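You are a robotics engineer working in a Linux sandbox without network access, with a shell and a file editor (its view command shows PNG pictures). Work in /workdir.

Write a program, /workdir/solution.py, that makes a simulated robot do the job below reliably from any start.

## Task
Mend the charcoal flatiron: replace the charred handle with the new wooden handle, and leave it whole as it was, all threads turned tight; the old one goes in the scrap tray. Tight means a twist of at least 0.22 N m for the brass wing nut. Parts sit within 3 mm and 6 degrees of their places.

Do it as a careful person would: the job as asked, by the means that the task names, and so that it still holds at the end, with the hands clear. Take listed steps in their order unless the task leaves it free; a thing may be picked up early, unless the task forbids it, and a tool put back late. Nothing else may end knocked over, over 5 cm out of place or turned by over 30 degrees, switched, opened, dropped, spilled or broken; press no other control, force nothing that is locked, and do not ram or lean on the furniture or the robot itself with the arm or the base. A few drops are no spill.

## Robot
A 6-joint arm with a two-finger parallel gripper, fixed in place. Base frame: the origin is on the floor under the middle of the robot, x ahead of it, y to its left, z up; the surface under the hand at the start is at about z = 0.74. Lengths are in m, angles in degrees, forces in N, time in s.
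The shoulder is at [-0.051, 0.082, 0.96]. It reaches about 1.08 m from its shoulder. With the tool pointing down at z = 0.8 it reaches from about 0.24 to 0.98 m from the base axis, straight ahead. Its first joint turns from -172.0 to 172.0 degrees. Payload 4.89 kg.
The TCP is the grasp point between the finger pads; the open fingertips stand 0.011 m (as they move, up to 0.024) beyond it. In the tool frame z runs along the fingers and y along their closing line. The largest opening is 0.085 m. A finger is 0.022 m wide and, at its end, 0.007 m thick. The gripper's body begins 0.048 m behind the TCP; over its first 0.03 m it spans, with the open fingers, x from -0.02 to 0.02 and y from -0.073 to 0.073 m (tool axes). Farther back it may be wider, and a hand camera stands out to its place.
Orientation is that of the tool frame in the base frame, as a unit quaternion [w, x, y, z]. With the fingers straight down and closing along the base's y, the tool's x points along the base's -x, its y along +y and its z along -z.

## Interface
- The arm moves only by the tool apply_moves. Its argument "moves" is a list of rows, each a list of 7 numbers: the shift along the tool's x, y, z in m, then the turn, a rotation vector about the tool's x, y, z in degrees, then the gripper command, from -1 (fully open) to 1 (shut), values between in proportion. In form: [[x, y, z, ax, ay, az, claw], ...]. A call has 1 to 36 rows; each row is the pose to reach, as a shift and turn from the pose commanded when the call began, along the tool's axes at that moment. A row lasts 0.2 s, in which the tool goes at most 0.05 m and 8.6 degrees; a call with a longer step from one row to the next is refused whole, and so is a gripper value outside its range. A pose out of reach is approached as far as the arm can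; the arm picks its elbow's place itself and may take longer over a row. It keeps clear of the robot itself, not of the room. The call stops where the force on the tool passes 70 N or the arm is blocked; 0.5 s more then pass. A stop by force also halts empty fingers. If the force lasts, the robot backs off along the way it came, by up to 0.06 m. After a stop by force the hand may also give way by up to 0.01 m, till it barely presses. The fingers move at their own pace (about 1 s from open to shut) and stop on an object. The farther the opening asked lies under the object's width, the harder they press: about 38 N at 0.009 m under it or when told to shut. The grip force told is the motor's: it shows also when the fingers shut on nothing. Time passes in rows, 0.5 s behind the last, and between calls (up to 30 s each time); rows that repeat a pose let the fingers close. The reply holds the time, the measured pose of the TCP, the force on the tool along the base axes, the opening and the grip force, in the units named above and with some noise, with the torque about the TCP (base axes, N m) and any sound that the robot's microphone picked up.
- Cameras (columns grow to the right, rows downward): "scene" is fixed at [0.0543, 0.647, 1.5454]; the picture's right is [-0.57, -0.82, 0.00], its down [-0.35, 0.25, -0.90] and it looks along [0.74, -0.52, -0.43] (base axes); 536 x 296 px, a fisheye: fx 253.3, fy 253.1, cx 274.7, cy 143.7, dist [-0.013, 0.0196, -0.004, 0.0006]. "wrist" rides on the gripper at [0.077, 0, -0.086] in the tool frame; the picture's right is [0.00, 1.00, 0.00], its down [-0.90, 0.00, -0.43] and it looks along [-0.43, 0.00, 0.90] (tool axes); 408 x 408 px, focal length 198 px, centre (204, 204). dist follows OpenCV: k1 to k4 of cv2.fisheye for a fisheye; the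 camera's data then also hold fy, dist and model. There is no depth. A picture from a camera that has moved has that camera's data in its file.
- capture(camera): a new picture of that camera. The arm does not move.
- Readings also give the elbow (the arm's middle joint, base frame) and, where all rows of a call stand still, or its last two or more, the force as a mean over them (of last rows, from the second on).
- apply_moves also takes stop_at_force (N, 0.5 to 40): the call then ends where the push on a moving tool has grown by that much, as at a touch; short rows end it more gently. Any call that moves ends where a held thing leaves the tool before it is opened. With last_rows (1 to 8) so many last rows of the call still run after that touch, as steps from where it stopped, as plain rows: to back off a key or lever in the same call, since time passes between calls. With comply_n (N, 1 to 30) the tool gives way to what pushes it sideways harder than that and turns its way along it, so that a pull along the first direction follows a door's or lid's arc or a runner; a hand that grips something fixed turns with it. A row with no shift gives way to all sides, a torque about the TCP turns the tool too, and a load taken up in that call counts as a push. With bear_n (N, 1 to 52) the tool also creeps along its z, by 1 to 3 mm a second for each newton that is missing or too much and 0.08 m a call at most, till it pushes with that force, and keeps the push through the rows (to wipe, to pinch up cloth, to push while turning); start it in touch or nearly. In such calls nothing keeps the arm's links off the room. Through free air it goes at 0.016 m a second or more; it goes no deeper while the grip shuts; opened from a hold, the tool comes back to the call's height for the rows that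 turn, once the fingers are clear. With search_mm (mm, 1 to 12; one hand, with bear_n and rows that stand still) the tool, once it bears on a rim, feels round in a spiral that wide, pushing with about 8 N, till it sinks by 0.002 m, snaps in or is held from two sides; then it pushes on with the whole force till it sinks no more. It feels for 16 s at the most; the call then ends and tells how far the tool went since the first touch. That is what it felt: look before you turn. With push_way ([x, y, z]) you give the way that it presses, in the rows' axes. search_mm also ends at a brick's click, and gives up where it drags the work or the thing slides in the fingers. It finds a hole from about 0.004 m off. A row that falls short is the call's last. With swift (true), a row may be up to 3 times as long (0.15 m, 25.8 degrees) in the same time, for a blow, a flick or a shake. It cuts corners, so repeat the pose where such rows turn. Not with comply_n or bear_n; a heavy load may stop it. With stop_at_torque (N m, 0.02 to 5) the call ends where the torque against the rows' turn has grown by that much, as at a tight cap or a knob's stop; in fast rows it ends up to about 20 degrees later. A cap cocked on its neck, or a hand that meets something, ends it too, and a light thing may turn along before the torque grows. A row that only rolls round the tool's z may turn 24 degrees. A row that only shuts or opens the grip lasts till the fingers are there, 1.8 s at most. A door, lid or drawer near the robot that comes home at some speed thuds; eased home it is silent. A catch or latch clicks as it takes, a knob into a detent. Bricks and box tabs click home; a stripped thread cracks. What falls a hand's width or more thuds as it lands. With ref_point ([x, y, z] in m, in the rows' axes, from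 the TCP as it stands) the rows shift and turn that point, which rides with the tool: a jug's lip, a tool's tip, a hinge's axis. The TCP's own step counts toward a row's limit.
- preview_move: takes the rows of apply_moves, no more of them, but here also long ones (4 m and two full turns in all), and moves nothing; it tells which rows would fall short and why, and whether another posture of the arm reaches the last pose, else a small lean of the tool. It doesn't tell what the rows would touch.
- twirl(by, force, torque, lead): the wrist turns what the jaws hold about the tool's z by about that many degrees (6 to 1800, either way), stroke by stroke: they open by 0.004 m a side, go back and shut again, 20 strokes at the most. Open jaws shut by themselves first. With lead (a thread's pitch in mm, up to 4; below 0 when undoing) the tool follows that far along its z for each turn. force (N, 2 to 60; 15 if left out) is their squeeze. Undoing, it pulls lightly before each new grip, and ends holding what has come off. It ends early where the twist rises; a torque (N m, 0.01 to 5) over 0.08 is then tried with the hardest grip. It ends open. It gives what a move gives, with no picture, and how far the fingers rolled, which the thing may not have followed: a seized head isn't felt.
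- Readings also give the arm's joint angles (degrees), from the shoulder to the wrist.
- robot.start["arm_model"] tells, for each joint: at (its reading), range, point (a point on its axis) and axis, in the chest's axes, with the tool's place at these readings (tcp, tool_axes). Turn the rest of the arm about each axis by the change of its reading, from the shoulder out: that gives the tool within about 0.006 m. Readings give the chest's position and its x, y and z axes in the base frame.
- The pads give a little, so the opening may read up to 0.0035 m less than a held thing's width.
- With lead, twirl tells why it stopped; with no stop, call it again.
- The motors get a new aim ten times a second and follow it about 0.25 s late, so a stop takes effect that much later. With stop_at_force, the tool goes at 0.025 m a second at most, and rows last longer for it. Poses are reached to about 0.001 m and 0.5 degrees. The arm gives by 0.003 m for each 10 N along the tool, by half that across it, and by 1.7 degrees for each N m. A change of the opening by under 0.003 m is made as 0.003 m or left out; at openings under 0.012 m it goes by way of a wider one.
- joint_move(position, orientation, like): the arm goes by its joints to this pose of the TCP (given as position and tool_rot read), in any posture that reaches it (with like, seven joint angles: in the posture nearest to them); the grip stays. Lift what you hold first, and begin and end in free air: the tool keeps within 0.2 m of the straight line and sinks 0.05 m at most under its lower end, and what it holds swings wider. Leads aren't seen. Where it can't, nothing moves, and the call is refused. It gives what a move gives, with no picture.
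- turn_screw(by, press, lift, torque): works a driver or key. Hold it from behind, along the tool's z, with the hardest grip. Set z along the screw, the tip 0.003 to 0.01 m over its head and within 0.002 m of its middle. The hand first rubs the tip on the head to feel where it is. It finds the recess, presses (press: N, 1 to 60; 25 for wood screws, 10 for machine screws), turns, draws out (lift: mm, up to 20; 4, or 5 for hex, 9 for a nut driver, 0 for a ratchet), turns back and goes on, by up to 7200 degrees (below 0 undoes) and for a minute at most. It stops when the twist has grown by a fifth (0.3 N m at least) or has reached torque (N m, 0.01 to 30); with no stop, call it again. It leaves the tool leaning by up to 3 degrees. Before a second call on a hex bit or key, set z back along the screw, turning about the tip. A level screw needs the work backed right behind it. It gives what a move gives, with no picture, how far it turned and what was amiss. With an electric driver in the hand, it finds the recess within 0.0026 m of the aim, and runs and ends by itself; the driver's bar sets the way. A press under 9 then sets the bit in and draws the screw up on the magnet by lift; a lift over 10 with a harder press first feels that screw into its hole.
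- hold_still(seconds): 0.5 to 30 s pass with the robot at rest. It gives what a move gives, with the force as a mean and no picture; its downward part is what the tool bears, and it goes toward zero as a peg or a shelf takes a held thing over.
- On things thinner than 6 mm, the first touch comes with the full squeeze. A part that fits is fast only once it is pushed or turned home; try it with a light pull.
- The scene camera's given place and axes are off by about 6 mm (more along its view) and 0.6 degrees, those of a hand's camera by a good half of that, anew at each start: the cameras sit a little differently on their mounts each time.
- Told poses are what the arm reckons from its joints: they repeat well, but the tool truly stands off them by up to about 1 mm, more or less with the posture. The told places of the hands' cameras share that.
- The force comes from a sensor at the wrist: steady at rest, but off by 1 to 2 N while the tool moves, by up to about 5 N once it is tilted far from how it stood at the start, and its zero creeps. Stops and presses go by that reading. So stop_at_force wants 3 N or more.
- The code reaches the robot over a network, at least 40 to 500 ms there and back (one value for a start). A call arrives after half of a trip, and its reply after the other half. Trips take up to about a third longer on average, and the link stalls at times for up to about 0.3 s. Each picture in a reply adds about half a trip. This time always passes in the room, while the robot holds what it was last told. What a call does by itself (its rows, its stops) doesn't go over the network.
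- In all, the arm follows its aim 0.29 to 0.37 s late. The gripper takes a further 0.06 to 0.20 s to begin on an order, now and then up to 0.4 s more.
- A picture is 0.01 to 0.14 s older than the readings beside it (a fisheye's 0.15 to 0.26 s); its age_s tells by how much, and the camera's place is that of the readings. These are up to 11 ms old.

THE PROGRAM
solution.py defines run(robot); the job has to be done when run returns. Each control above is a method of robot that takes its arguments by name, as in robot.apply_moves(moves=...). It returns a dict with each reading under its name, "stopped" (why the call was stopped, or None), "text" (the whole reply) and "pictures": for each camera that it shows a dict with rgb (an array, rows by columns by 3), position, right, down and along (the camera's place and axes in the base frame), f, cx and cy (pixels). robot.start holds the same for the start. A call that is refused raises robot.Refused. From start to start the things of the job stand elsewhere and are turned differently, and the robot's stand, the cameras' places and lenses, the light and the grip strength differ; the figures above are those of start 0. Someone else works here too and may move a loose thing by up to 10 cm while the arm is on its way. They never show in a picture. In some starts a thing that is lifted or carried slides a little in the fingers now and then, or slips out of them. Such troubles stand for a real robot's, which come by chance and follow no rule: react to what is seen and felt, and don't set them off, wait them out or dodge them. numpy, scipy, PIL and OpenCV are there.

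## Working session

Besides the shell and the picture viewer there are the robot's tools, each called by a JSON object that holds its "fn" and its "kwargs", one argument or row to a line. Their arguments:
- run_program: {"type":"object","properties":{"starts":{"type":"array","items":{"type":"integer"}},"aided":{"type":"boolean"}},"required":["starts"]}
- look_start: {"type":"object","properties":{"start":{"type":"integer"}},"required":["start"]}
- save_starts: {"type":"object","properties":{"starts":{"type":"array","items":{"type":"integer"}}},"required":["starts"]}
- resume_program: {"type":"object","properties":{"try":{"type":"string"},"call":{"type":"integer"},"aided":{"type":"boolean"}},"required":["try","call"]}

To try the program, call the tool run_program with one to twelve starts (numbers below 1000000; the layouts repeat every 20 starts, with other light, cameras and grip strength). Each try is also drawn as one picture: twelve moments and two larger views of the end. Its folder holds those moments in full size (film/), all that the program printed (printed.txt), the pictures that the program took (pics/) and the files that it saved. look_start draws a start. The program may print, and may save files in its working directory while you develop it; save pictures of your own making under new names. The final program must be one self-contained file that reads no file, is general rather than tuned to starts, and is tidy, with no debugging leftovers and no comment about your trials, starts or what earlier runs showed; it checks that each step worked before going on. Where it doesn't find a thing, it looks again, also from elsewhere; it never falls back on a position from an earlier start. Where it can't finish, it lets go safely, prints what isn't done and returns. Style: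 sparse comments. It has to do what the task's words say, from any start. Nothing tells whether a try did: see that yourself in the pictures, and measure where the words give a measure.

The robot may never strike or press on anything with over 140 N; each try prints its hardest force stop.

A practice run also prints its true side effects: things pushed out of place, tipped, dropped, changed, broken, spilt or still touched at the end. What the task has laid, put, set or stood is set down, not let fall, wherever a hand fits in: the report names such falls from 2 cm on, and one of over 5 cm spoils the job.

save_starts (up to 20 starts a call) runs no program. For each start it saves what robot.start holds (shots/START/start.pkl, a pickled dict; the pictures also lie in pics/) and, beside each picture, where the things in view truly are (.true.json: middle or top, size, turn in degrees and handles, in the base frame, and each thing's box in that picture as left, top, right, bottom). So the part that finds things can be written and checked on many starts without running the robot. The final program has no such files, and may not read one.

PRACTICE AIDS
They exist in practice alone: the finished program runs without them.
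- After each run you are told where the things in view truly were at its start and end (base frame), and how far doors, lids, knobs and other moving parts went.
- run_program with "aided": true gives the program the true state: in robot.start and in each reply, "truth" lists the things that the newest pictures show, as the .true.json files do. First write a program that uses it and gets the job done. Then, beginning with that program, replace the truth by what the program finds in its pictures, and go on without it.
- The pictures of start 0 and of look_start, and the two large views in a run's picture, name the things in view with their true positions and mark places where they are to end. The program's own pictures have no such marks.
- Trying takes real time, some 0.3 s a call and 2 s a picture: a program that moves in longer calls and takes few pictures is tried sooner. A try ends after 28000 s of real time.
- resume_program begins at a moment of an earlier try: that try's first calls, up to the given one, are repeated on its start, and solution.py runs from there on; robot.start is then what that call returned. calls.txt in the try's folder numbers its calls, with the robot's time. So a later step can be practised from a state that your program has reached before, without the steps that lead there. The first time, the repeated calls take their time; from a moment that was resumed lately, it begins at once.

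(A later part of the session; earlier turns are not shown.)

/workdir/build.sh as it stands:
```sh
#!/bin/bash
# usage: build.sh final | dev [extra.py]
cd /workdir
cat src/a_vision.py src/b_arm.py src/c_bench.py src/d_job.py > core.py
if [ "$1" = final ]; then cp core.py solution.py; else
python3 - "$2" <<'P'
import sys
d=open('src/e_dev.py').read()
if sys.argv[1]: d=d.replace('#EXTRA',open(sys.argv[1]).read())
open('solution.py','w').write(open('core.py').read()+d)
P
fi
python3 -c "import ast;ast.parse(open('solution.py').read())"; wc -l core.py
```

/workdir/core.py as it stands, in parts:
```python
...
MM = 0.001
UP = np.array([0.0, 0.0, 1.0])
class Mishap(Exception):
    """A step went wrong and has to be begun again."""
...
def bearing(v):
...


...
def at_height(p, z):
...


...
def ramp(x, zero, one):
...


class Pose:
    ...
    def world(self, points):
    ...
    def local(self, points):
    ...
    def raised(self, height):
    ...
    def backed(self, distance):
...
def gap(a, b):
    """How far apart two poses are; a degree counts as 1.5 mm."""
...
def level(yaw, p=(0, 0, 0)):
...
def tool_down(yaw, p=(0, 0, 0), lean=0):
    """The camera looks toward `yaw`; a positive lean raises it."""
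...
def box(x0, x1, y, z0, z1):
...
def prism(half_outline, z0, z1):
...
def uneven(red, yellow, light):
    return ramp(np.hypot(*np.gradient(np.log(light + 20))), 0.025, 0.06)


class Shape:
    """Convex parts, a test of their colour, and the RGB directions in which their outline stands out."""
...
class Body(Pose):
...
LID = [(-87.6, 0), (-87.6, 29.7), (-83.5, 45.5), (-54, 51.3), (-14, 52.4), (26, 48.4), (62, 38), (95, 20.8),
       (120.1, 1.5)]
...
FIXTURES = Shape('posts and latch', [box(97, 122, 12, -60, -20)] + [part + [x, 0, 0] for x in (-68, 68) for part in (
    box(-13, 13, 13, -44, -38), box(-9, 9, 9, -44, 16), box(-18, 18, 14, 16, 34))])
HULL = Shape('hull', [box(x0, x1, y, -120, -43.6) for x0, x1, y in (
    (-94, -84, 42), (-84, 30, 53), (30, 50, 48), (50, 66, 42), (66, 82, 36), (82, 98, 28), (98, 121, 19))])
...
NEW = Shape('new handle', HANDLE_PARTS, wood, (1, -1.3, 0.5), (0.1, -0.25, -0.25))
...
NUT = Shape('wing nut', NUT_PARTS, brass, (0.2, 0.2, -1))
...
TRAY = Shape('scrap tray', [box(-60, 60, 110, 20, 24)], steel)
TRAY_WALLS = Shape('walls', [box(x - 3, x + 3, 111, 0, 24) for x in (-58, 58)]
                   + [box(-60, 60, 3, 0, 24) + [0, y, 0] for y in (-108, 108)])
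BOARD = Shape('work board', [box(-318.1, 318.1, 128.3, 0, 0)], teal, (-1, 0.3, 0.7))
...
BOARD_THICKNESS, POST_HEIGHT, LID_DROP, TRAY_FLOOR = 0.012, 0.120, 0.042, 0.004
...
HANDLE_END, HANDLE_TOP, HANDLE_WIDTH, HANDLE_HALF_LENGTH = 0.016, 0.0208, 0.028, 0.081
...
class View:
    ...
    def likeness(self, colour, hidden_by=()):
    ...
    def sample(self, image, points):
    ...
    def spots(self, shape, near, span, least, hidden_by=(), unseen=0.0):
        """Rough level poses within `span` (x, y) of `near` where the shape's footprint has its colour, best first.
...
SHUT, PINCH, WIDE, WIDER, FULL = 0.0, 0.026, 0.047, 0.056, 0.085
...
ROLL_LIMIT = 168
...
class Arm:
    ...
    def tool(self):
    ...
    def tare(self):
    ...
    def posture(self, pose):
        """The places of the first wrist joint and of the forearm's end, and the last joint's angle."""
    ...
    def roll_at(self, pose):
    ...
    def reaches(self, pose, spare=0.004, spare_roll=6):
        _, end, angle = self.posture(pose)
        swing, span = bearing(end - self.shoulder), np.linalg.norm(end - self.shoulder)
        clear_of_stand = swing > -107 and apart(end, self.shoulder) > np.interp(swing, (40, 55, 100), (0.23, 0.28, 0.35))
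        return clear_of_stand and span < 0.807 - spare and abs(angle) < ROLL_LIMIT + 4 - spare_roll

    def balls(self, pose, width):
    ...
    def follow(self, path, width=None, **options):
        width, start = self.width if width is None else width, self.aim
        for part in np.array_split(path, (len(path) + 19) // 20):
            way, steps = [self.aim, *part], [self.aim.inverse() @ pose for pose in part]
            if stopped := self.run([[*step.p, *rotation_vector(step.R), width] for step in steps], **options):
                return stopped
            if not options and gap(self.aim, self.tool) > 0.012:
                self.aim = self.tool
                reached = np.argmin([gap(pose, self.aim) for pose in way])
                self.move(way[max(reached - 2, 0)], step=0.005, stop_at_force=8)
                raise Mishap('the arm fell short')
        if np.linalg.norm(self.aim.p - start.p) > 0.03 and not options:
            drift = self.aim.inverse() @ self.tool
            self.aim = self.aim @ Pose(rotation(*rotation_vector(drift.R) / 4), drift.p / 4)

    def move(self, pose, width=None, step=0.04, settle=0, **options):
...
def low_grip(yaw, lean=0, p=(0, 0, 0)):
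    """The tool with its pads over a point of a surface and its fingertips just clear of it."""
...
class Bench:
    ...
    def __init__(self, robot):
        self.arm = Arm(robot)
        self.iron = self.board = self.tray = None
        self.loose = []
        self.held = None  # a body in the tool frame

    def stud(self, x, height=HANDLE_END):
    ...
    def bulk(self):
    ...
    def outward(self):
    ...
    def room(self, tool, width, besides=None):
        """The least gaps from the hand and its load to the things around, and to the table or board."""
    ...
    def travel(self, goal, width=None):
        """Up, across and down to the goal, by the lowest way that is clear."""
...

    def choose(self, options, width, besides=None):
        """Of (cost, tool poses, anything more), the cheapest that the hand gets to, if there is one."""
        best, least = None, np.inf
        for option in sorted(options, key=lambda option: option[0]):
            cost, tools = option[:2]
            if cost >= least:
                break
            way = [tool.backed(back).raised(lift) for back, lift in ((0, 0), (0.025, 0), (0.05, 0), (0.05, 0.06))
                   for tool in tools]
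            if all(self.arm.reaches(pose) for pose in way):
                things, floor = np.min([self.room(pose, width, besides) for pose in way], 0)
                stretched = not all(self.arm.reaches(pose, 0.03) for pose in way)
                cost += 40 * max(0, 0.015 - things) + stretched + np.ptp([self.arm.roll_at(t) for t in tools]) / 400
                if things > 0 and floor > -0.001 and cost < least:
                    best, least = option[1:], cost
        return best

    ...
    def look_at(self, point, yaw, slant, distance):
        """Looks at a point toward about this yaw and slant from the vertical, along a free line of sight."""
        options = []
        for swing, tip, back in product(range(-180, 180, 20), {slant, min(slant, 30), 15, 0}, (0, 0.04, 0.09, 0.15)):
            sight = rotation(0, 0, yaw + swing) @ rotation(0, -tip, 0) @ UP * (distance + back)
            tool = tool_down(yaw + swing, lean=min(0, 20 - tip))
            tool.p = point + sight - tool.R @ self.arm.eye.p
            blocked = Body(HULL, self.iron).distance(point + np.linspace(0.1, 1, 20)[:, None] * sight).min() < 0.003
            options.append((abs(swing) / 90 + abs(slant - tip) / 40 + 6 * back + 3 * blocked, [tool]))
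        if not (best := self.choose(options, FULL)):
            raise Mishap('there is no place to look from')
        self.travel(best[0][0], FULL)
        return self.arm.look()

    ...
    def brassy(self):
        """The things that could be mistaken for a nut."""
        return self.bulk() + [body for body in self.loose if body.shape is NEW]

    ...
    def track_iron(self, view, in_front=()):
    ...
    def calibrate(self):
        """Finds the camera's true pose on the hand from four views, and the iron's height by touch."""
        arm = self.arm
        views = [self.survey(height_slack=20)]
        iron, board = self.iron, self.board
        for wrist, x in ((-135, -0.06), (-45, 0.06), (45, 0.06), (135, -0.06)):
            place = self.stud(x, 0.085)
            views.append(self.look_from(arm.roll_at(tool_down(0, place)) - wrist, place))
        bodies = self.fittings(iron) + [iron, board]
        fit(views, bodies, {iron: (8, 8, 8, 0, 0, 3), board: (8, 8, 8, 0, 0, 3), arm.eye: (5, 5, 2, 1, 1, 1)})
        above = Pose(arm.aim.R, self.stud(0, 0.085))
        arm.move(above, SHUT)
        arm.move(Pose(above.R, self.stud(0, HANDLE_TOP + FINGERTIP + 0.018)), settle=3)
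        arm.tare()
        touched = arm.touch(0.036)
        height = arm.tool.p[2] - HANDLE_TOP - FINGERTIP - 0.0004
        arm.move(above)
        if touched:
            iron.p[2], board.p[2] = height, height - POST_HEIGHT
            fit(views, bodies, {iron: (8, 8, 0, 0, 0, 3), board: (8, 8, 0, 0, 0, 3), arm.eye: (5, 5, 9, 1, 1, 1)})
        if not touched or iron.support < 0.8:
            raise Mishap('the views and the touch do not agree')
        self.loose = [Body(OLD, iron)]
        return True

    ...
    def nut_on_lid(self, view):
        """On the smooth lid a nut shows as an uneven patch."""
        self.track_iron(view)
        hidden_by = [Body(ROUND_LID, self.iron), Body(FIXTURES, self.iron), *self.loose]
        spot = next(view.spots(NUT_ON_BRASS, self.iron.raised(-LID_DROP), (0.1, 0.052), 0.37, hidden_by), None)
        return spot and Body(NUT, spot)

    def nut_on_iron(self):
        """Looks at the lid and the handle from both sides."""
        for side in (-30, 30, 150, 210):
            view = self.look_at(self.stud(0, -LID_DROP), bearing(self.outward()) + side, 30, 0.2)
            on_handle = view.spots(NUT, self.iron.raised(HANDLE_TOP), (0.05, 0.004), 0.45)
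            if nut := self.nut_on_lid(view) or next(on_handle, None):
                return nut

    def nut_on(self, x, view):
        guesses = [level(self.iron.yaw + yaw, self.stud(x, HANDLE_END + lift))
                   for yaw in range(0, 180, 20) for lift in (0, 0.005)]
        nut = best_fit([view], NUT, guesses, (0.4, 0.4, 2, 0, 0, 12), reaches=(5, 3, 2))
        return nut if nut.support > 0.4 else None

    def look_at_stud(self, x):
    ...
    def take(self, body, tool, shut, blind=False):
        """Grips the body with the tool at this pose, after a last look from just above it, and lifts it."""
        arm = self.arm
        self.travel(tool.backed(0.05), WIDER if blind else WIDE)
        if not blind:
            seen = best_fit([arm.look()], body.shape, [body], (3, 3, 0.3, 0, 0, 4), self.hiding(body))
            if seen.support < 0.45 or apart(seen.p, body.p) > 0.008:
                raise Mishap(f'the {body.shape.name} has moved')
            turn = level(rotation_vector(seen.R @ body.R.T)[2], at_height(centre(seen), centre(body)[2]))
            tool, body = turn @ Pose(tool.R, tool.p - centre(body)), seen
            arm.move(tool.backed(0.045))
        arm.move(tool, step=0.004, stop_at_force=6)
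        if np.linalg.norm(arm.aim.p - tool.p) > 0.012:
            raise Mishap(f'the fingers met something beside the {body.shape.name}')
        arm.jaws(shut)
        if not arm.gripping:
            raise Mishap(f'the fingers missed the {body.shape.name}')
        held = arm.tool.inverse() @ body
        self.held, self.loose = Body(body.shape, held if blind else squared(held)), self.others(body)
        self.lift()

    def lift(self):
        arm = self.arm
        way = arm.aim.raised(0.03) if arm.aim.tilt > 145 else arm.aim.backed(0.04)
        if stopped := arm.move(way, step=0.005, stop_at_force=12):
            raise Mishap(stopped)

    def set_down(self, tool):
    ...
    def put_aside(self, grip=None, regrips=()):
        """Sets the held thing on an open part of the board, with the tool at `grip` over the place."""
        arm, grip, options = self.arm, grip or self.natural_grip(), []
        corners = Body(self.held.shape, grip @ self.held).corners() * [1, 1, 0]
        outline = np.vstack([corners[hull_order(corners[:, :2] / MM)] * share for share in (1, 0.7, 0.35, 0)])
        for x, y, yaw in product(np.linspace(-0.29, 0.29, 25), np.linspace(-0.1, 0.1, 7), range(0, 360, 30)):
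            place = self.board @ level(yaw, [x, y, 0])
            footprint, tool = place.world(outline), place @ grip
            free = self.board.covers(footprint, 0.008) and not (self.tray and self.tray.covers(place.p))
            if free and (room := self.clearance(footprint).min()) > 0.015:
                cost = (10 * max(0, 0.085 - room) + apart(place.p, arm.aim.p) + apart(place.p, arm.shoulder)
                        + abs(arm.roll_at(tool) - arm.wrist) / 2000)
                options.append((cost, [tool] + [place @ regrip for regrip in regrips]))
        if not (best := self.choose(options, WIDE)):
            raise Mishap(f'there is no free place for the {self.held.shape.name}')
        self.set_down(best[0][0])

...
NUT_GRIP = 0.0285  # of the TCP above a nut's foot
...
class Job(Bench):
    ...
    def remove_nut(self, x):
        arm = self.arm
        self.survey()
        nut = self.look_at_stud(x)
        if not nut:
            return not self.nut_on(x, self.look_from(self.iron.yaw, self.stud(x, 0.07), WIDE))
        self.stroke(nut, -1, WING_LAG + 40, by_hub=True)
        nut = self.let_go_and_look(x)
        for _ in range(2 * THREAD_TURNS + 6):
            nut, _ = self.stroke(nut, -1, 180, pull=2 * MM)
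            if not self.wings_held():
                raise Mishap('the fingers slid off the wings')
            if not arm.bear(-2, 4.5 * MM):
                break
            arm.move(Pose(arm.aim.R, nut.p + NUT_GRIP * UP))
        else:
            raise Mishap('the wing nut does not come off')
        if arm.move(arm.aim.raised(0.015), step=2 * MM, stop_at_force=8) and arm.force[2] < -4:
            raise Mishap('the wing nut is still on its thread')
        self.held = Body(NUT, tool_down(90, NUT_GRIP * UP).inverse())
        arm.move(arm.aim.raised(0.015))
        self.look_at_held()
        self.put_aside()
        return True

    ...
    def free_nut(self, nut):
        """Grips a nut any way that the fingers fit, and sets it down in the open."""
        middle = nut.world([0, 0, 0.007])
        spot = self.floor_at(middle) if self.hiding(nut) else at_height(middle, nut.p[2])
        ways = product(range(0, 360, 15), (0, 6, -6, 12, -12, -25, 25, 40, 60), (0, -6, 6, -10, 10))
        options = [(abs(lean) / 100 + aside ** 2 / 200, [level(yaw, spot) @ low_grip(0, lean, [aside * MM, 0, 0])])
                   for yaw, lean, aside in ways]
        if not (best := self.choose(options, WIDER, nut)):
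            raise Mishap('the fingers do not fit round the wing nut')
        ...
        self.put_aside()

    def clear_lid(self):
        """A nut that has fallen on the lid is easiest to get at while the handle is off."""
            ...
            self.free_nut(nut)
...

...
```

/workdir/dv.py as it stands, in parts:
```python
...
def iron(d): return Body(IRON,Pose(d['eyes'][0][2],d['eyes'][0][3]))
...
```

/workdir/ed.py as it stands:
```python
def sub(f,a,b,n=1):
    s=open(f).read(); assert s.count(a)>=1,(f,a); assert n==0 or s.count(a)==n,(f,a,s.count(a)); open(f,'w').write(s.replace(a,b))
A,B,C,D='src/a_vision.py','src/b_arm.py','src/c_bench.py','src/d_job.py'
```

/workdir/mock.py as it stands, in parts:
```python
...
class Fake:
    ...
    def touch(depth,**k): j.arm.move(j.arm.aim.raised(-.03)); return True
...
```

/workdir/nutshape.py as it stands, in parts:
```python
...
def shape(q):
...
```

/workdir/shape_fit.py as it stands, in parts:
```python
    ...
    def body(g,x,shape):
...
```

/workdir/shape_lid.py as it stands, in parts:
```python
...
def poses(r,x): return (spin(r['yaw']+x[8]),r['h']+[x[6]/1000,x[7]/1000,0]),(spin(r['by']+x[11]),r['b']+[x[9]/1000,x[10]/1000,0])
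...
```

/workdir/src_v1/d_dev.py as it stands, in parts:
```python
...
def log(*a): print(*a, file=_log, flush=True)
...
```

```bash
cd /workdir && cp -r src src_v3 && cat > e1.py <<'E'
from ed import *
# 1
sub(A,"""    return ramp(np.hypot(*np.gradient(np.log(light + 20))), 0.025, 0.06)
""","""    shade = np.log(light + 20)
    return ramp(cv2.GaussianBlur(abs(shade - cv2.GaussianBlur(shade, (0, 0), 1.5)), (0, 0), 1), 0.015, 0.04)
""")
sub(C,"(0.1, 0.052), 0.37, hidden_by)","(0.1, 0.052), 0.25, hidden_by)")
# 2
sub(A,"HULL = Shape(","SILHOUETTE = Shape('body', [prism(LID, -120, -42), box(-93, -86, 25, -56, -42)])\nHULL = Shape(")
sub(C,"        return self.bulk() + [body for body in self.loose if body.shape is NEW]",
"""        handles = [body for body in self.loose if body.shape is NEW]
        return [Body(SILHOUETTE, self.iron), Body(FIXTURES, self.iron), *handles]""")
# 4
sub(A,"""[box(x - 3, x + 3, 111, 0, 24) for x in (-58, 58)]
                   + [box(-60, 60, 3, 0, 24) + [0, y, 0] for y in (-108, 108)])""",
"""[box(x - 5, x + 5, 115, 0, 24) for x in (-60, 60)]
                   + [box(-65, 65, 5, 0, 24) + [0, y, 0] for y in (-110, 110)])""")
sub(C,"""        self.loose = []
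""","""        self.loose, self.failed_grips = [], []
""")
# 3
sub(C,'''    def choose(self, options, width, besides=None):
        """Of (cost, tool poses, anything more), the cheapest that the hand gets to, if there is one."""
''','''    def choose(self, options, width, besides=None):
        """Of (cost, tool poses, anything more), the cheapest that the hand gets to, if there is one.

        `besides` is the thing that the fingers are to close on at the first of the poses.
        """
''')
sub(C,"""            if all(self.arm.reaches(pose) for pose in way):
                things, floor = np.min([self.room(pose, width, besides) for pose in way], 0)
""","""            if all(self.arm.reaches(pose) for pose in way) and all(gap(way[0], bad) > 0.012 for bad in self.failed_grips):
                things, floor = np.min([self.room(pose, width, besides) for pose in way], 0)
                if besides and things > 0:
                    things = min(things, *(self.room(way[0], width * share, besides)[0] for share in (0.7, 0.4)))
""")
sub(C,"""        self.travel(tool.backed(0.05), WIDER if blind else WIDE)
""","""        self.failed_grips.append(tool)
        self.travel(tool.backed(0.05), WIDER if blind else WIDE)
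""")
sub(C,"""        self.lift()

    def lift(self):
        arm = self.arm
        way = arm.aim.raised(0.03) if arm.aim.tilt > 145 else arm.aim.backed(0.04)
        if stopped := arm.move(way, step=0.005, stop_at_force=12):
            raise Mishap(stopped)
""","""        self.lift()
        self.failed_grips.pop()

    def lift(self):
        if stopped := self.arm.move(self.arm.aim.backed(0.035), step=0.005, stop_at_force=12):
            raise Mishap(stopped)
""")
# 5
sub(C,"""        arm.tare()
        if not arm.touch(0.055, step=2.5 * MM):
            raise Mishap('nothing was felt under the held thing')
        placed = Body(self.held.shape, arm.tool @ self.held)
        if arm.tool.p[2] > tool.p[2] + 0.008:
""","""        arm.tare()
        if not arm.gripping or not arm.touch(0.055, step=2.5 * MM):
            raise Mishap(f'the {self.held.shape.name} was not felt to land')
        placed = Body(self.held.shape, arm.tool @ self.held)
        if arm.tool.p[2] > tool.p[2] + 0.008 and placed.shape is not NUT:
""")
sub(C,"""        corners = Body(self.held.shape, grip @ self.held).corners() * [1, 1, 0]
""","""        if self.held.shape is NUT:
            regrips = [tool_down(grip.yaw + 180, NUT_GRIP * UP)]
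        corners = Body(self.held.shape, grip @ self.held).corners() * [1, 1, 0]
""")
# 6
sub(C,"{slant, min(slant, 30), 15, 0}","{slant, 60, 45, 30, 15, 0}")
# 7
sub(B,"""        return clear_of_stand and span < 0.807 - spare and abs(angle) < ROLL_LIMIT + 4 - spare_roll
""","""        clear_of_forearm = pose.R[:, 2] @ (end - joint) < 0.1
        return clear_of_stand and clear_of_forearm and span < 0.807 - spare and abs(angle) < ROLL_LIMIT + 4 - spare_roll
""")
sub(B,"        _, end, angle = self.posture(pose)","        joint, end, angle = self.posture(pose)")
sub(B,"""            if not options and gap(self.aim, self.tool) > 0.012:
                self.aim = self.tool
                reached = np.argmin([gap(pose, self.aim) for pose in way])
                self.move(way[max(reached - 2, 0)], step=0.005, stop_at_force=8)
""","""            if gap(self.aim, self.tool) > 0.012:
                self.aim = self.tool
                if not options:
                    reached = np.argmin([gap(pose, self.aim) for pose in way])
                    self.move(way[max(reached - 2, 0)], step=0.005, stop_at_force=8)
""")
# 8
sub(C,'''        """Looks at the lid and the handle from both sides."""
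        for side in (-30, 30, 150, 210):
            view = self.look_at(self.stud(0, -LID_DROP), bearing(self.outward()) + side, 30, 0.2)
            on_handle = view.spots(NUT, self.iron.raised(HANDLE_TOP), (0.05, 0.004), 0.45)
            if nut := self.nut_on_lid(view) or next(on_handle, None):
                return nut
''','''        for side in (-30, 30, 150, 210):
            if nut := self.nut_on_lid(self.look_at(self.stud(0, -LID_DROP), bearing(self.outward()) + side, 30, 0.2)):
                return nut

    def nut_on_handle(self, x, view):
        """Brass on the new handle's middle line, short of the other stud."""
        line = self.iron.world([[np.sign(x) * s * MM, 0, HANDLE_END + 0.003] for s in range(-40, 79)])
        places = line[view.sample(view.likeness(brass), line[None])[0] > 0.9]
        if len(places) > 5:
            floor = np.interp(abs(self.iron.local(places.mean(0))[0]), (0.045, 0.055), (HANDLE_TOP, HANDLE_END))
            return Body(NUT, level(self.iron.yaw, at_height(places.mean(0), self.iron.p[2] + floor)))
''')
sub(C,"""        self.track_iron(view)
        return self.nut_on(x, view)
""","""        self.track_iron(view)
        return view
""")
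sub(D,"""        nut = self.look_at_stud(x)
        if not nut:
            return not""","""        nut = self.nut_on(x, self.look_at_stud(x))
        if not nut:
            return not""")
sub(D,"""        nut = self.look_at_stud(x)
        if nut and nut.p[2] > self.stud(x)[2] + 4 * MM:
            self.remove_nut(x)
            return False
""","""        view = self.look_at_stud(x)
        nut = self.nut_on(x, view)
        if nut and nut.p[2] > self.stud(x)[2] + 4 * MM:
            self.remove_nut(x)
            return False
        if not nut and (toppled := self.nut_on_handle(x, view)):
            self.pick_off_handle(toppled)
            return False
""")
sub(D,"""    def clear_lid(self):""","""    def pick_off_handle(self, nut):
        grips = [nut @ low_grip(yaw) for yaw in (0, 180)]
        self.take(nut, min(grips, key=lambda tool: abs(self.arm.roll_at(tool))), SHUT, blind=True)
        self.put_aside()

    def clear_lid(self):""")
sub(D,"(0, 6, -6, 12, -12, -25, 25, 40, 60)","(0, 6, -6, 12, -12, -25, 25, 40, 60, 72)")
E
python3 e1.py && ./build.sh dev && python3 mock.py 2>&1 | cut -c1-170 | head -80
```

```text
1387 core.py
0 overview cpu 0.0 sim 4  [('cha', [0, 0, 0], 0), ('new', [250, 0, -120], 0)]
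0 nut aside cpu 0.3 sim 13  [('cha', [0, 0, 0], 0), ('new', [250, 0, -120], 0), ('win', [175, 110, -120], 0)]
0 nut aside cpu 0.3 sim 12  [('cha', [0, 0, 0], 0), ('new', [250, 0, -120], 0), ('win', [175, 110, -120], 0), ('win', [78, 110, -120], 0)]
0 take old cpu 0.1 sim 11  [('new', [250, 0, -120], 0), ('win', [175, 110, -120], 0), ('win', [78, 110, -120], 0)]
0 tray cpu 0.1 sim 12  [('new', [250, 0, -120], 0), ('win', [175, 110, -120], 0), ('win', [78, 110, -120], 0), ('cha', [-229, 5, -116], 0)]
0 looks cpu 0.1 sim 12  [('win', [175, 110, -120], 0), ('win', [78, 110, -120], 0), ('cha', [-229, 5, -116], 0), ('new', [250, 0, -99], 180)]
0 stand cpu 0.7 sim 30  [('win', [175, 110, -120], 0), ('win', [78, 110, -120], 0), ('cha', [-229, 5, -116], 0), ('new', [267, 52, -39], 89)]
0 looks cpu 0.2 sim 12  [('win', [175, 110, -120], 0), ('win', [78, 110, -120], 0), ('cha', [-229, 5, -116], 0), ('new', [267, 52, -39], 89)]
0 lay cpu 0.5 sim 30  [('win', [175, 110, -120], 0), ('win', [78, 110, -120], 0), ('cha', [-229, 5, -116], 0), ('new', [296, 43, -120], 0)]
0 beside cpu 1.0 sim 20  [('win', [175, 110, -120], 0), ('win', [78, 110, -120], 0), ('cha', [-229, 5, -116], 0), ('new', [-10, 70, -120], 0)]
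0 beside cpu 1.5 sim 23  [('win', [175, 110, -120], 0), ('win', [78, 110, -120], 0), ('cha', [-229, 5, -116], 0), ('new', [-10, -70, -120], 0)]
0 lid cpu 0.3 sim 18  [('win', [175, 110, -120], 0), ('win', [78, 110, -120], 0), ('cha', [-229, 5, -116], 0)]
0 posts cpu 0.0 sim 4  [('win', [175, 110, -120], 0), ('win', [78, 110, -120], 0), ('cha', [-229, 5, -116], 0)]
0 wall cpu 1.5 sim 21  [('cha', [-229, 5, -116], 0), ('new', [0, 0, 0], 0), ('win', [151, 110, -120], 0)]
0 wall cpu 2.0 sim 29  [('cha', [-229, 5, -116], 0), ('new', [0, 0, 0], 0), ('win', [175, 110, -120], 0)]
0 under cpu 1.2 sim 25  [('cha', [-229, 5, -116], 0), ('new', [0, 0, 0], 0), ('win', [151, 110, -120], 0)]
0 heel cpu 1.3 sim 29  [('cha', [-229, 5, -116], 0), ('new', [0, 0, 0], 0), ('win', [151, 110, -120], 0)]
0 right cpu 0.5 sim 26  [('cha', [-229, 5, -116], 0), ('new', [0, 0, 0], 0), ('win', [151, 110, -120], 0), ('win', [246, 47, -113], 30)]
7 overview cpu 0.0 sim 3  [('cha', [0, 0, 0], 0), ('new', [250, 0, -120], 0)]
7 nut aside cpu 0.3 sim 13  [('cha', [0, 0, 0], 0), ('new', [250, 0, -120], 0), ('win', [175, 110, -120], 0)]
7 nut aside cpu 0.3 sim 12  [('cha', [0, 0, 0], 0), ('new', [250, 0, -120], 0), ('win', [175, 110, -120], 0), ('win', [78, 110, -120], 0)]
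7 take old cpu 0.1 sim 13  [('new', [250, 0, -120], 0), ('win', [175, 110, -120], 0), ('win', [78, 110, -120], 0)]
7 tray cpu 0.1 sim 14  [('new', [250, 0, -120], 0), ('win', [175, 110, -120], 0), ('win', [78, 110, -120], 0), ('cha', [-229, 5, -116], 0)]
7 looks cpu 0.1 sim 11  [('win', [175, 110, -120], 0), ('win', [78, 110, -120], 0), ('cha', [-229, 5, -116], 0), ('new', [250, 0, -99], 180)]
7 stand cpu 0.6 sim 30  [('win', [175, 110, -120], 0), ('win', [78, 110, -120], 0), ('cha', [-229, 5, -116], 0), ('new', [291, 86, -39], 90)]
7 looks cpu 0.2 sim 12  [('win', [175, 110, -120], 0), ('win', [78, 110, -120], 0), ('cha', [-229, 5, -116], 0), ('new', [291, 86, -39], 90)]
7 lay cpu 0.5 sim 30  [('win', [175, 110, -120], 0), ('win', [78, 110, -120], 0), ('cha', [-229, 5, -116], 0), ('new', [296, 43, -120], 0)]
7 beside cpu 0.8 sim 21  [('win', [175, 110, -120], 0), ('win', [78, 110, -120], 0), ('cha', [-229, 5, -116], 0), ('new', [-10, 70, -120], 0)]
7 beside cpu 1.8 sim 18  [('win', [175, 110, -120], 0), ('win', [78, 110, -120], 0), ('cha', [-229, 5, -116], 0), ('new', [-10, -70, -120], 0)]
7 lid cpu 0.2 sim 19  [('win', [175, 110, -120], 0), ('win', [78, 110, -120], 0), ('cha', [-229, 5, -116], 0)]
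7 posts cpu 0.0 sim 4  [('win', [175, 110, -120], 0), ('win', [78, 110, -120], 0), ('cha', [-229, 5, -116], 0)]
7 wall cpu 1.5 sim 21  [('cha', [-229, 5, -116], 0), ('new', [0, 0, 0], 0), ('win', [151, 110, -120], 0)]
7 wall cpu 1.9 sim 29  [('cha', [-229, 5, -116], 0), ('new', [0, 0, 0], 0), ('win', [175, 110, -120], 0)]
7 under cpu 1.2 sim 25  [('cha', [-229, 5, -116], 0), ('new', [0, 0, 0], 0), ('win', [151, 110, -120], 0)]
7 heel cpu 1.1 sim 0 MISHAP the fingers do not fit round the wing nut [('cha', [-229, 5, -116], 0), ('new', [0, 0, 0], 0)]
7 right cpu 0.5 sim 21  [('cha', [-229, 5, -116], 0), ('new', [0, 0, 0], 0), ('win', [221, 14, -113], 30)]
5 overview cpu 0.0 sim 4  [('cha', [0, 0, 0], 0), ('new', [250, 0, -120], 0)]
5 nut aside cpu 0.3 sim 13  [('cha', [0, 0, 0], 0), ('new', [250, 0, -120], 0), ('win', [175, 110, -120], 0)]
5 nut aside cpu 0.3 sim 12  [('cha', [0, 0, 0], 0), ('new', [250, 0, -120], 0), ('win', [175, 110, -120], 0), ('win', [78, 110, -120], 0)]
5 take old cpu 0.1 sim 12  [('new', [250, 0, -120], 0), ('win', [175, 110, -120], 0), ('win', [78, 110, -120], 0)]
5 tray cpu 0.1 sim 12  [('new', [250, 0, -120], 0), ('win', [175, 110, -120], 0), ('win', [78, 110, -120], 0), ('cha', [-229, 5, -116], 0)]
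5 looks cpu 0.1 sim 11  [('win', [175, 110, -120], 0), ('win', [78, 110, -120], 0), ('cha', [-229, 5, -116], 0), ('new', [250, 0, -99], 180)]
5 stand cpu 0.6 sim 29  [('win', [175, 110, -120], 0), ('win', [78, 110, -120], 0), ('cha', [-229, 5, -116], 0), ('new', [263, 49, -39], 89)]
5 looks cpu 0.2 sim 12  [('win', [175, 110, -120], 0), ('win', [78, 110, -120], 0), ('cha', [-229, 5, -116], 0), ('new', [263, 49, -39], 89)]
5 lay cpu 0.4 sim 36  [('win', [175, 110, -120], 0), ('win', [78, 110, -120], 0), ('cha', [-229, 5, -116], 0), ('new', [248, 10, -120], 0)]
5 beside cpu 0.9 sim 20  [('win', [175, 110, -120], 0), ('win', [78, 110, -120], 0), ('cha', [-229, 5, -116], 0), ('new', [-10, 70, -120], 0)]
5 beside cpu 1.4 sim 23  [('win', [175, 110, -120], 0), ('win', [78, 110, -120], 0), ('cha', [-229, 5, -116], 0), ('new', [-10, -70, -120], 0)]
5 lid cpu 0.2 sim 18  [('win', [175, 110, -120], 0), ('win', [78, 110, -120], 0), ('cha', [-229, 5, -116], 0)]
5 posts cpu 0.0 sim 4  [('win', [175, 110, -120], 0), ('win', [78, 110, -120], 0), ('cha', [-229, 5, -116], 0)]
5 wall cpu 1.5 sim 21  [('cha', [-229, 5, -116], 0), ('new', [0, 0, 0], 0), ('win', [151, 110, -120], 0)]
5 wall cpu 1.8 sim 29  [('cha', [-229, 5, -116], 0), ('new', [0, 0, 0], 0), ('win', [175, 110, -120], 0)]
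5 under cpu 1.2 sim 25  [('cha', [-229, 5, -116], 0), ('new', [0, 0, 0], 0), ('win', [151, 110, -120], 0)]
5 heel cpu 1.5 sim 29  [('cha', [-229, 5, -116], 0), ('new', [0, 0, 0], 0), ('win', [151, 110, -120], 0)]
5 right cpu 0.6 sim 26  [('cha', [-229, 5, -116], 0), ('new', [0, 0, 0], 0), ('win', [151, 110, -120], 0), ('win', [292, 79, -113], 30)]
6 overview cpu 0.0 sim 3  [('cha', [0, 0, 0], 0), ('new', [250, 0, -120], 0)]
6 nut aside cpu 0.3 sim 14  [('cha', [0, 0, 0], 0), ('new', [250, 0, -120], 0), ('win', [296, -90, -120], 0)]
6 nut aside cpu 0.3 sim 10  [('cha', [0, 0, 0], 0), ('new', [250, 0, -120], 0), ('win', [296, -90, -120], 0), ('win', [175, 110, -120], 0)]
6 take old cpu 0.1 sim 13  [('new', [250, 0, -120], 0), ('win', [296, -90, -120], 0), ('win', [175, 110, -120], 0)]
6 tray cpu 0.1 sim 12  [('new', [250, 0, -120], 0), ('win', [296, -90, -120], 0), ('win', [175, 110, -120], 0), ('cha', [-229, 5, -116], 0)]
6 looks cpu 0.2 sim 12  [('win', [296, -90, -120], 0), ('win', [175, 110, -120], 0), ('cha', [-229, 5, -116], 0), ('new', [250, 0, -99], 180)]
6 stand cpu 0.5 sim 24  [('win', [296, -90, -120], 0), ('win', [175, 110, -120], 0), ('cha', [-229, 5, -116], 0), ('new', [253, 1, -39], 90)]
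6 looks cpu 0.2 sim 12  [('win', [296, -90, -120], 0), ('win', [175, 110, -120], 0), ('cha', [-229, 5, -116], 0), ('new', [253, 1, -39], 90)]
6 lay cpu 0.5 sim 32  [('win', [296, -90, -120], 0), ('win', [175, 110, -120], 0), ('cha', [-229, 5, -116], 0), ('new', [224, -23, -120], 0)]
6 beside cpu 1.6 sim 22  [('win', [296, -90, -120], 0), ('win', [175, 110, -120], 0), ('cha', [-229, 5, -116], 0), ('new', [-10, 70, -120], 0)]
6 beside cpu 1.0 sim 22  [('win', [296, -90, -120], 0), ('win', [175, 110, -120], 0), ('cha', [-229, 5, -116], 0), ('new', [-10, -70, -120], 0)]
6 lid cpu 0.2 sim 13  [('win', [296, -90, -120], 0), ('win', [175, 110, -120], 0), ('cha', [-229, 5, -116], 0)]
6 posts cpu 0.0 sim 4  [('win', [296, -90, -120], 0), ('win', [175, 110, -120], 0), ('cha', [-229, 5, -116], 0)]
6 wall cpu 1.6 sim 31  [('cha', [-229, 5, -116], 0), ('new', [0, 0, 0], 0), ('win', [199, -90, -120], 0)]
6 wall cpu 1.5 sim 24  [('cha', [-229, 5, -116], 0), ('new', [0, 0, 0], 0), ('win', [199, -90, -120], 0)]
6 under cpu 1.2 sim 25  [('cha', [-229, 5, -116], 0), ('new', [0, 0, 0], 0), ('win', [199, -90, -120], 0)]
6 heel cpu 1.4 sim 28  [('cha', [-229, 5, -116], 0), ('new', [0, 0, 0], 0), ('win', [199, -90, -120], 0)]
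6 right cpu 0.5 sim 24  [('cha', [-229, 5, -116], 0), ('new', [0, 0, 0], 0), ('win', [199, -90, -120], 0), ('win', [298, -20, -113], 30)]
1 overview cpu 0.0 sim 3  [('cha', [0, 0, 0], 0), ('new', [250, 0, -120], 0)]
1 nut aside cpu 0.3 sim 14  [('cha', [0, 0, 0], 0), ('new', [250, 0, -120], 0), ('win', [296, -90, -120], 0)]
1 nut aside cpu 0.3 sim 10  [('cha', [0, 0, 0], 0), ('new', [250, 0, -120], 0), ('win', [296, -90, -120], 0), ('win', [175, 110, -120], 0)]
1 take old cpu 0.1 sim 13  [('new', [250, 0, -120], 0), ('win', [296, -90, -120], 0), ('win', [175, 110, -120], 0)]
1 tray cpu 0.1 sim 12  [('new', [250, 0, -120], 0), ('win', [296, -90, -120], 0), ('win', [175, 110, -120], 0), ('cha', [-229, 5, -116], 0)]
1 looks cpu 0.2 sim 12  [('win', [296, -90, -120], 0), ('win', [175, 110, -120], 0), ('cha', [-229, 5, -116], 0), ('new', [250, 0, -99], 180)]
1 stand cpu 0.4 sim 22  [('win', [296, -90, -120], 0), ('win', [175, 110, -120], 0), ('cha', [-229, 5, -116], 0), ('new', [180, -81, -39], 90)]
1 looks cpu 0.1 sim 10  [('win', [296, -90, -120], 0), ('win', [175, 110, -120], 0), ('cha', [-229, 5, -116], 0), ('new', [180, -81, -39], 90)]
```

```bash
cd /workdir && cat > e2.py <<'E'
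from ed import *
sub(C,"""        if stopped := self.arm.move(self.arm.aim.backed(0.035), step=0.005, stop_at_force=12):
""","""        arm = self.arm
        way = arm.aim.raised(0.03) if arm.aim.tilt > 145 and self.held.shape is not NUT else arm.aim.backed(0.035)
        if stopped := arm.move(way, step=0.005, stop_at_force=12):
""")
sub(C,"np.linalg.norm(arm.aim.p - tool.p) > 0.012","np.linalg.norm(arm.aim.p - tool.p) > 0.007")
E
python3 e2.py && ./build.sh dev x_drop.py
```

```text
1389 core.py
```

{"fn": "run_program", "kwargs": {
  "starts": [60,61,62,63,64,65,66,67,68,69,70,71],
  "aided": true
}}

```text
start 60: the program ran to its end; ended at 636 s after 312 calls; force stops 0; side effects: none; picture: runs/022_start60/film.png
truly, at the start (base frame, m): new wooden handle middle [0.13, 0.685, 0.762], turned 159.0 degrees; brass wing nut middle [0.358, 0.655, 0.897], turned 0.0 degrees; brass wing nut middle [0.494, 0.655, 0.897], turned 0.0 degrees; charred handle middle [0.426, 0.655, 0.882], turned 0.0 degrees; scrap top [0.655, 0.65, 0.756], turned 0.0 degrees; charcoal flatiron middle [0.413, 0.655, 0.823], turned 0.0 degrees; teal work board middle [0.42, 0.645, 0.746], turned 0.0 degrees
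truly, at the end (base frame, m): new wooden handle middle [0.13, 0.685, 0.762], turned 159.0 degrees; brass wing nut middle [0.252, 0.541, 0.761], turned 45.0 degrees; charred handle middle [0.426, 0.655, 0.882], turned 0.0 degrees; scrap top [0.655, 0.65, 0.756], turned 0.0 degrees; teal work board middle [0.42, 0.645, 0.746], turned 0.0 degrees; charcoal flatiron middle [0.413, 0.655, 0.823], turned 0.0 degrees; form column middle [0.27, 0.443, 0.403], turned 0.0 degrees; scrap tray middle [0.655, 0.65, 0.764], turned 0.0 degrees; form foot middle [0.27, 0.53, 0.392], turned 0.0 degrees; form slice middle [0.392, 0.453, 0.386], turned 0.0 degrees; green work board middle [0.27, 0.555, 0.377], turned 0.0 degrees; form slice middle [0.148, 0.456, 0.386], turned 4.0 degrees
mode nut
ok 226.5
ok 326.9
ok 483.1
t 635.8

start 61: the program ran to its end; ended at 680 s after 372 calls; force stops 0; side effects: ci handle was dropped, not set down; picture: runs/022_start61/film.png
truly, at the start (base frame, m): new wooden handle middle [0.143, -0.736, 0.762], turned -45.0 degrees; charred handle middle [0.376, -0.645, 0.882], turned 0.0 degrees; scrap top [0.605, -0.65, 0.756], turned 0.0 degrees
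truly, at the end (base frame, m): new wooden handle middle [0.278, -0.415, 0.75], turned -164.0 degrees; brass wing nut middle [0.308, -0.645, 0.897], turned 0.0 degrees; brass wing nut middle [0.444, -0.645, 0.897], turned 0.0 degrees; charred handle middle [0.376, -0.645, 0.882], turned 0.0 degrees; scrap top [0.605, -0.65, 0.756], turned 0.0 degrees; charcoal flatiron middle [0.362, -0.645, 0.823], turned 0.0 degrees; teal work board middle [0.37, -0.655, 0.746], turned 0.0 degrees
mode handle
ok 92.6
ok 163.9
ok 218.1
ok 260.4
ok 305.7
While test: the new handle is not in sight
While test: the new handle is not in sight
While test: the new handle is not in sight
While test: the new handle is not in sight
While test: the new handle is not in sight
While test: the new handle is not in sight
t 679.4

start 62: the program ran to its end; ended at 756 s after 421 calls; force stops 0; side effects: ci handle was dropped, not set down; picture: runs/022_start62/film.png
truly, at the start (base frame, m): new wooden handle middle [0.099, 0.731, 0.762], turned -7.0 degrees; brass wing nut middle [0.308, 0.655, 0.897], turned 0.0 degrees; brass wing nut middle [0.444, 0.655, 0.897], turned 0.0 degrees; charred handle middle [0.376, 0.655, 0.882], turned 0.0 degrees; scrap top [0.605, 0.65, 0.756], turned 0.0 degrees
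truly, at the end (base frame, m): new wooden handle middle [0.312, 0.631, 0.84], turned 10.0 degrees; brass wing nut middle [0.308, 0.655, 0.897], turned 0.0 degrees; brass wing nut middle [0.444, 0.655, 0.897], turned 0.0 degrees; charred handle middle [0.376, 0.655, 0.882], turned 0.0 degrees; scrap top [0.605, 0.65, 0.756], turned 0.0 degrees; charcoal flatiron middle [0.363, 0.655, 0.823], turned 0.0 degrees; teal work board middle [0.37, 0.645, 0.746], turned 0.0 degrees; scrap tray middle [0.605, 0.65, 0.764], turned 0.0 degrees
mode handle
ok 86.6
ok 127.4
ok 227.9
ok 384.0
ok 474.8
While test: the new handle is not in sight
While test: the new handle is not in sight
t 756.2

start 63: the program ran to its end; ended at 633 s after 275 calls; force stops 0; side effects: ci handle was dropped, not set down; picture: runs/022_start63/film.png
truly, at the start (base frame, m): new wooden handle middle [0.118, 0.757, 0.762], turned -125.0 degrees; brass wing nut middle [0.444, 0.655, 0.897], turned 0.0 degrees; charred handle middle [0.376, 0.655, 0.882], turned 0.0 degrees; scrap top [0.605, 0.65, 0.756], turned 0.0 degrees; charcoal flatiron middle [0.362, 0.655, 0.823], turned 0.0 degrees
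truly, at the end (base frame, m): new wooden handle middle [0.259, 0.807, 0.754], turned -171.0 degrees; brass wing nut middle [0.308, 0.655, 0.897], turned 0.0 degrees; charred handle middle [0.376, 0.655, 0.882], turned 0.0 degrees; scrap top [0.605, 0.65, 0.756], turned 0.0 degrees; charcoal flatiron middle [0.363, 0.655, 0.823], turned 0.0 degrees; teal work board middle [0.37, 0.645, 0.746], turned 0.0 degrees; scrap tray middle [0.605, 0.65, 0.764], turned 0.0 degrees
mode handle
ok 102.4
ok 146.5
ok 194.7
While test: the new handle has moved
ok 424.5
ok 479.0
While test: stopped in row 1: the held thing left the tool; the commanded pose is now the measured one
ok 581.2
ok 633.1
t 633.1

start 64: the program ran to its end; ended at 651 s after 290 calls; force stops 0; side effects: ci handle was dropped, not set down; picture: runs/022_start64/film.png
truly, at the start (base frame, m): new wooden handle middle [0.145, 0.592, 0.762], turned 1.0 degrees; brass wing nut middle [0.358, 0.655, 0.897], turned 0.0 degrees; brass wing nut middle [0.494, 0.655, 0.897], turned 0.0 degrees; charred handle middle [0.426, 0.655, 0.882], turned 0.0 degrees; scrap top [0.655, 0.65, 0.756], turned 0.0 degrees; charcoal flatiron middle [0.413, 0.655, 0.823], turned 0.0 degrees; teal work board middle [0.42, 0.645, 0.746], turned 0.0 degrees
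truly, at the end (base frame, m): new wooden handle middle [0.403, 0.766, 0.762], turned 26.0 degrees; brass wing nut middle [0.495, 0.655, 0.897], turned 0.0 degrees; charred handle middle [0.427, 0.655, 0.882], turned 0.0 degrees; scrap top [0.656, 0.65, 0.756], turned 0.0 degrees; charcoal flatiron middle [0.413, 0.655, 0.823], turned 0.0 degrees; teal work board middle [0.42, 0.645, 0.746], turned 0.0 degrees; scrap tray middle [0.656, 0.65, 0.764], turned 0.0 degrees; red work board middle [0.27, 0.555, 0.551], turned 0.0 degrees
mode handle
ok 97.2
ok 309.4
While test: stopped in row 13: the held thing left the tool; the commanded pose is now the measured one
ok 407.3
While test: the new handle has moved
While test: the new handle has moved
While test: the new handle has moved
While test: the new handle has moved
While test: the new handle has moved
While test: the new handle has moved
t 651.0

start 65: the program ran to its end; ended at 647 s after 299 calls; force stops 0; side effects: ci handle was dropped, not set down; picture: runs/022_start65/film.png
truly, at the start (base frame, m): new wooden handle middle [0.069, 0.74, 0.762], turned -135.0 degrees; brass wing nut middle [0.258, 0.755, 0.897], turned 0.0 degrees; brass wing nut middle [0.394, 0.755, 0.897], turned 0.0 degrees; charred handle middle [0.326, 0.755, 0.882], turned 0.0 degrees; scrap top [0.555, 0.75, 0.756], turned 0.0 degrees
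truly, at the end (base frame, m): new wooden handle middle [0.079, 0.712, 0.762], turned 120.0 degrees; brass wing nut middle [0.258, 0.755, 0.897], turned 0.0 degrees; brass wing nut middle [0.394, 0.755, 0.897], turned 0.0 degrees; charred handle middle [0.326, 0.755, 0.882], turned 0.0 degrees; scrap top [0.555, 0.75, 0.756], turned 0.0 degrees; charcoal flatiron middle [0.313, 0.755, 0.823], turned 0.0 degrees; teal work board middle [0.32, 0.745, 0.746], turned 0.0 degrees
mode handle
ok 93.0
ok 131.5
ok 350.2
ok 394.1
ok 438.9
While test: the new handle was not made out in the fingers
t 646.9

start 66: the program ran to its end; ended at 626 s after 298 calls; force stops 0; side effects: none; picture: runs/022_start66/film.png
truly, at the start (base frame, m): new wooden handle middle [0.688, 0.116, 0.762], turned 36.0 degrees; brass wing nut middle [0.645, 0.308, 0.897], turned 90.0 degrees; brass wing nut middle [0.645, 0.444, 0.897], turned 90.0 degrees; charred handle middle [0.645, 0.376, 0.882], turned 90.0 degrees; scrap top [0.65, 0.605, 0.756], turned 90.0 degrees; charcoal flatiron middle [0.645, 0.362, 0.823], turned 90.0 degrees
truly, at the end (base frame, m): new wooden handle middle [0.689, 0.115, 0.762], turned 36.0 degrees; brass wing nut middle [0.555, 0.177, 0.761], turned 169.0 degrees; charred handle middle [0.645, 0.376, 0.882], turned 90.0 degrees; charcoal flatiron middle [0.645, 0.363, 0.823], turned 90.0 degrees; teal work board middle [0.655, 0.37, 0.746], turned 90.0 degrees; scrap tray middle [0.65, 0.605, 0.764], turned 90.0 degrees
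mode nut
ok 231.1
ok 385.7
ok 504.1
While test: the fingers met something beside the wing nut
While test: the fingers met something beside the wing nut
t 625.7

start 67: the program ran to its end; ended at 649 s after 353 calls; force stops 0; side effects: none; picture: runs/022_start67/film.png
truly, at the start (base frame, m): new wooden handle middle [0.297, 0.609, 0.762], turned 76.0 degrees; brass wing nut middle [0.408, 0.705, 0.897], turned 0.0 degrees; charred handle middle [0.476, 0.705, 0.882], turned 0.0 degrees; scrap top [0.705, 0.7, 0.756], turned 0.0 degrees
truly, at the end (base frame, m): new wooden handle middle [0.304, 0.602, 0.762], turned 69.0 degrees; brass wing nut middle [0.335, 0.693, 0.759], turned 157.0 degrees; charred handle middle [0.476, 0.705, 0.882], turned 0.0 degrees; scrap top [0.705, 0.7, 0.756], turned 0.0 degrees; charcoal flatiron middle [0.463, 0.705, 0.823], turned 0.0 degrees; teal work board middle [0.47, 0.695, 0.746], turned 0.0 degrees; scrap tray middle [0.705, 0.7, 0.764], turned 0.0 degrees
mode nut
ok 211.2
While test: the wing nut was not felt to land
ok 362.6
ok 457.5
While test: the fingers do not fit round the wing nut
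While test: the fingers do not fit round the wing nut
While test: the fingers do not fit round the wing nut
While test: the fingers do not fit round the wing nut
While test: the fingers do not fit round the wing nut
While test: the fingers do not fit round the wing nut
t 648.8

start 68: the program ran to its end; ended at 673 s after 337 calls; force stops 0; side effects: none; picture: runs/022_start68/film.png
truly, at the start (base frame, m): new wooden handle middle [0.597, 0.046, 0.762], turned 40.0 degrees; charred handle middle [0.645, 0.376, 0.882], turned 90.0 degrees; scrap top [0.65, 0.605, 0.756], turned 90.0 degrees
truly, at the end (base frame, m): new wooden handle middle [0.597, 0.045, 0.762], turned 40.0 degrees; brass wing nut middle [0.542, 0.156, 0.761], turned 23.0 degrees; charred handle middle [0.645, 0.376, 0.882], turned 90.0 degrees; scrap top [0.65, 0.605, 0.756], turned 90.0 degrees; charcoal flatiron middle [0.645, 0.363, 0.823], turned 90.0 degrees; teal work board middle [0.655, 0.37, 0.746], turned 90.0 degrees
mode nut
ok 227.6
While test: stopped in row 7: the held thing left the tool; the commanded pose is now the measured one
ok 361.4
ok 570.7
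ok 614.2
While test: stopped in row 4: the held thing left the tool; the commanded pose is now the measured one
t 673.2

start 69: the program ran to its end; ended at 661 s after 343 calls; force stops 0; side effects: none; picture: runs/022_start69/film.png
truly, at the start (base frame, m): new wooden handle middle [0.03, 0.737, 0.762], turned 137.0 degrees; brass wing nut middle [0.258, 0.705, 0.897], turned 0.0 degrees; brass wing nut middle [0.394, 0.705, 0.897], turned 0.0 degrees; charred handle middle [0.326, 0.705, 0.882], turned 0.0 degrees; scrap top [0.555, 0.7, 0.756], turned 0.0 degrees
truly, at the end (base frame, m): new wooden handle middle [0.03, 0.737, 0.762], turned 137.0 degrees; brass wing nut middle [0.144, 0.845, 0.749], turned -95.0 degrees; brass wing nut middle [0.394, 0.705, 0.897], turned 0.0 degrees; charred handle middle [0.326, 0.705, 0.882], turned 0.0 degrees; scrap top [0.555, 0.7, 0.756], turned 0.0 degrees; charcoal flatiron middle [0.313, 0.705, 0.823], turned 0.0 degrees; teal work board middle [0.32, 0.695, 0.746], turned 0.0 degrees
mode nut
ok 217.3
ok 314.4
ok 466.1
ok 660.7
t 660.7

start 70: the program ran to its end; ended at 656 s after 279 calls; force stops 0; side effects: none; picture: runs/022_start70/film.png
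truly, at the start (base frame, m): new wooden handle middle [0.156, 0.701, 0.762], turned -55.0 degrees; brass wing nut middle [0.358, 0.655, 0.897], turned 0.0 degrees; brass wing nut middle [0.494, 0.655, 0.897], turned 0.0 degrees; charred handle middle [0.426, 0.655, 0.882], turned 0.0 degrees; scrap top [0.655, 0.65, 0.756], turned 0.0 degrees
truly, at the end (base frame, m): new wooden handle middle [0.156, 0.701, 0.762], turned -55.0 degrees; brass wing nut middle [0.245, 0.64, 0.759], turned 86.0 degrees; charred handle middle [0.426, 0.655, 0.882], turned 0.0 degrees; scrap top [0.655, 0.65, 0.756], turned 0.0 degrees; charcoal flatiron middle [0.413, 0.655, 0.823], turned 0.0 degrees; teal work board middle [0.42, 0.645, 0.746], turned 0.0 degrees
mode nut
ok 256.2
ok 376.3
While test: the fingers met something beside the wing nut
ok 596.9
ok 655.4
t 655.4

start 71: the program ran to its end; ended at 635 s after 313 calls; force stops 0; side effects: ci handle was dropped, not set down; picture: runs/022_start71/film.png
truly, at the start (base frame, m): new wooden handle middle [0.012, 0.747, 0.762], turned 50.0 degrees; charred handle middle [0.276, 0.705, 0.882], turned 0.0 degrees; scrap top [0.505, 0.7, 0.756], turned 0.0 degrees
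truly, at the end (base frame, m): new wooden handle middle [0.045, 0.646, 0.762], turned -179.0 degrees; charred handle middle [0.276, 0.705, 0.882], turned 0.0 degrees; scrap top [0.505, 0.7, 0.756], turned 0.0 degrees; charcoal flatiron middle [0.263, 0.705, 0.823], turned 0.0 degrees; teal work board middle [0.27, 0.695, 0.746], turned 0.0 degrees
mode handle
ok 89.1
ok 328.9
While test: the new handle has moved
ok 596.8
While test: stopped in row 7: the held thing left the tool; the commanded pose is now the measured one
t 635.3
```

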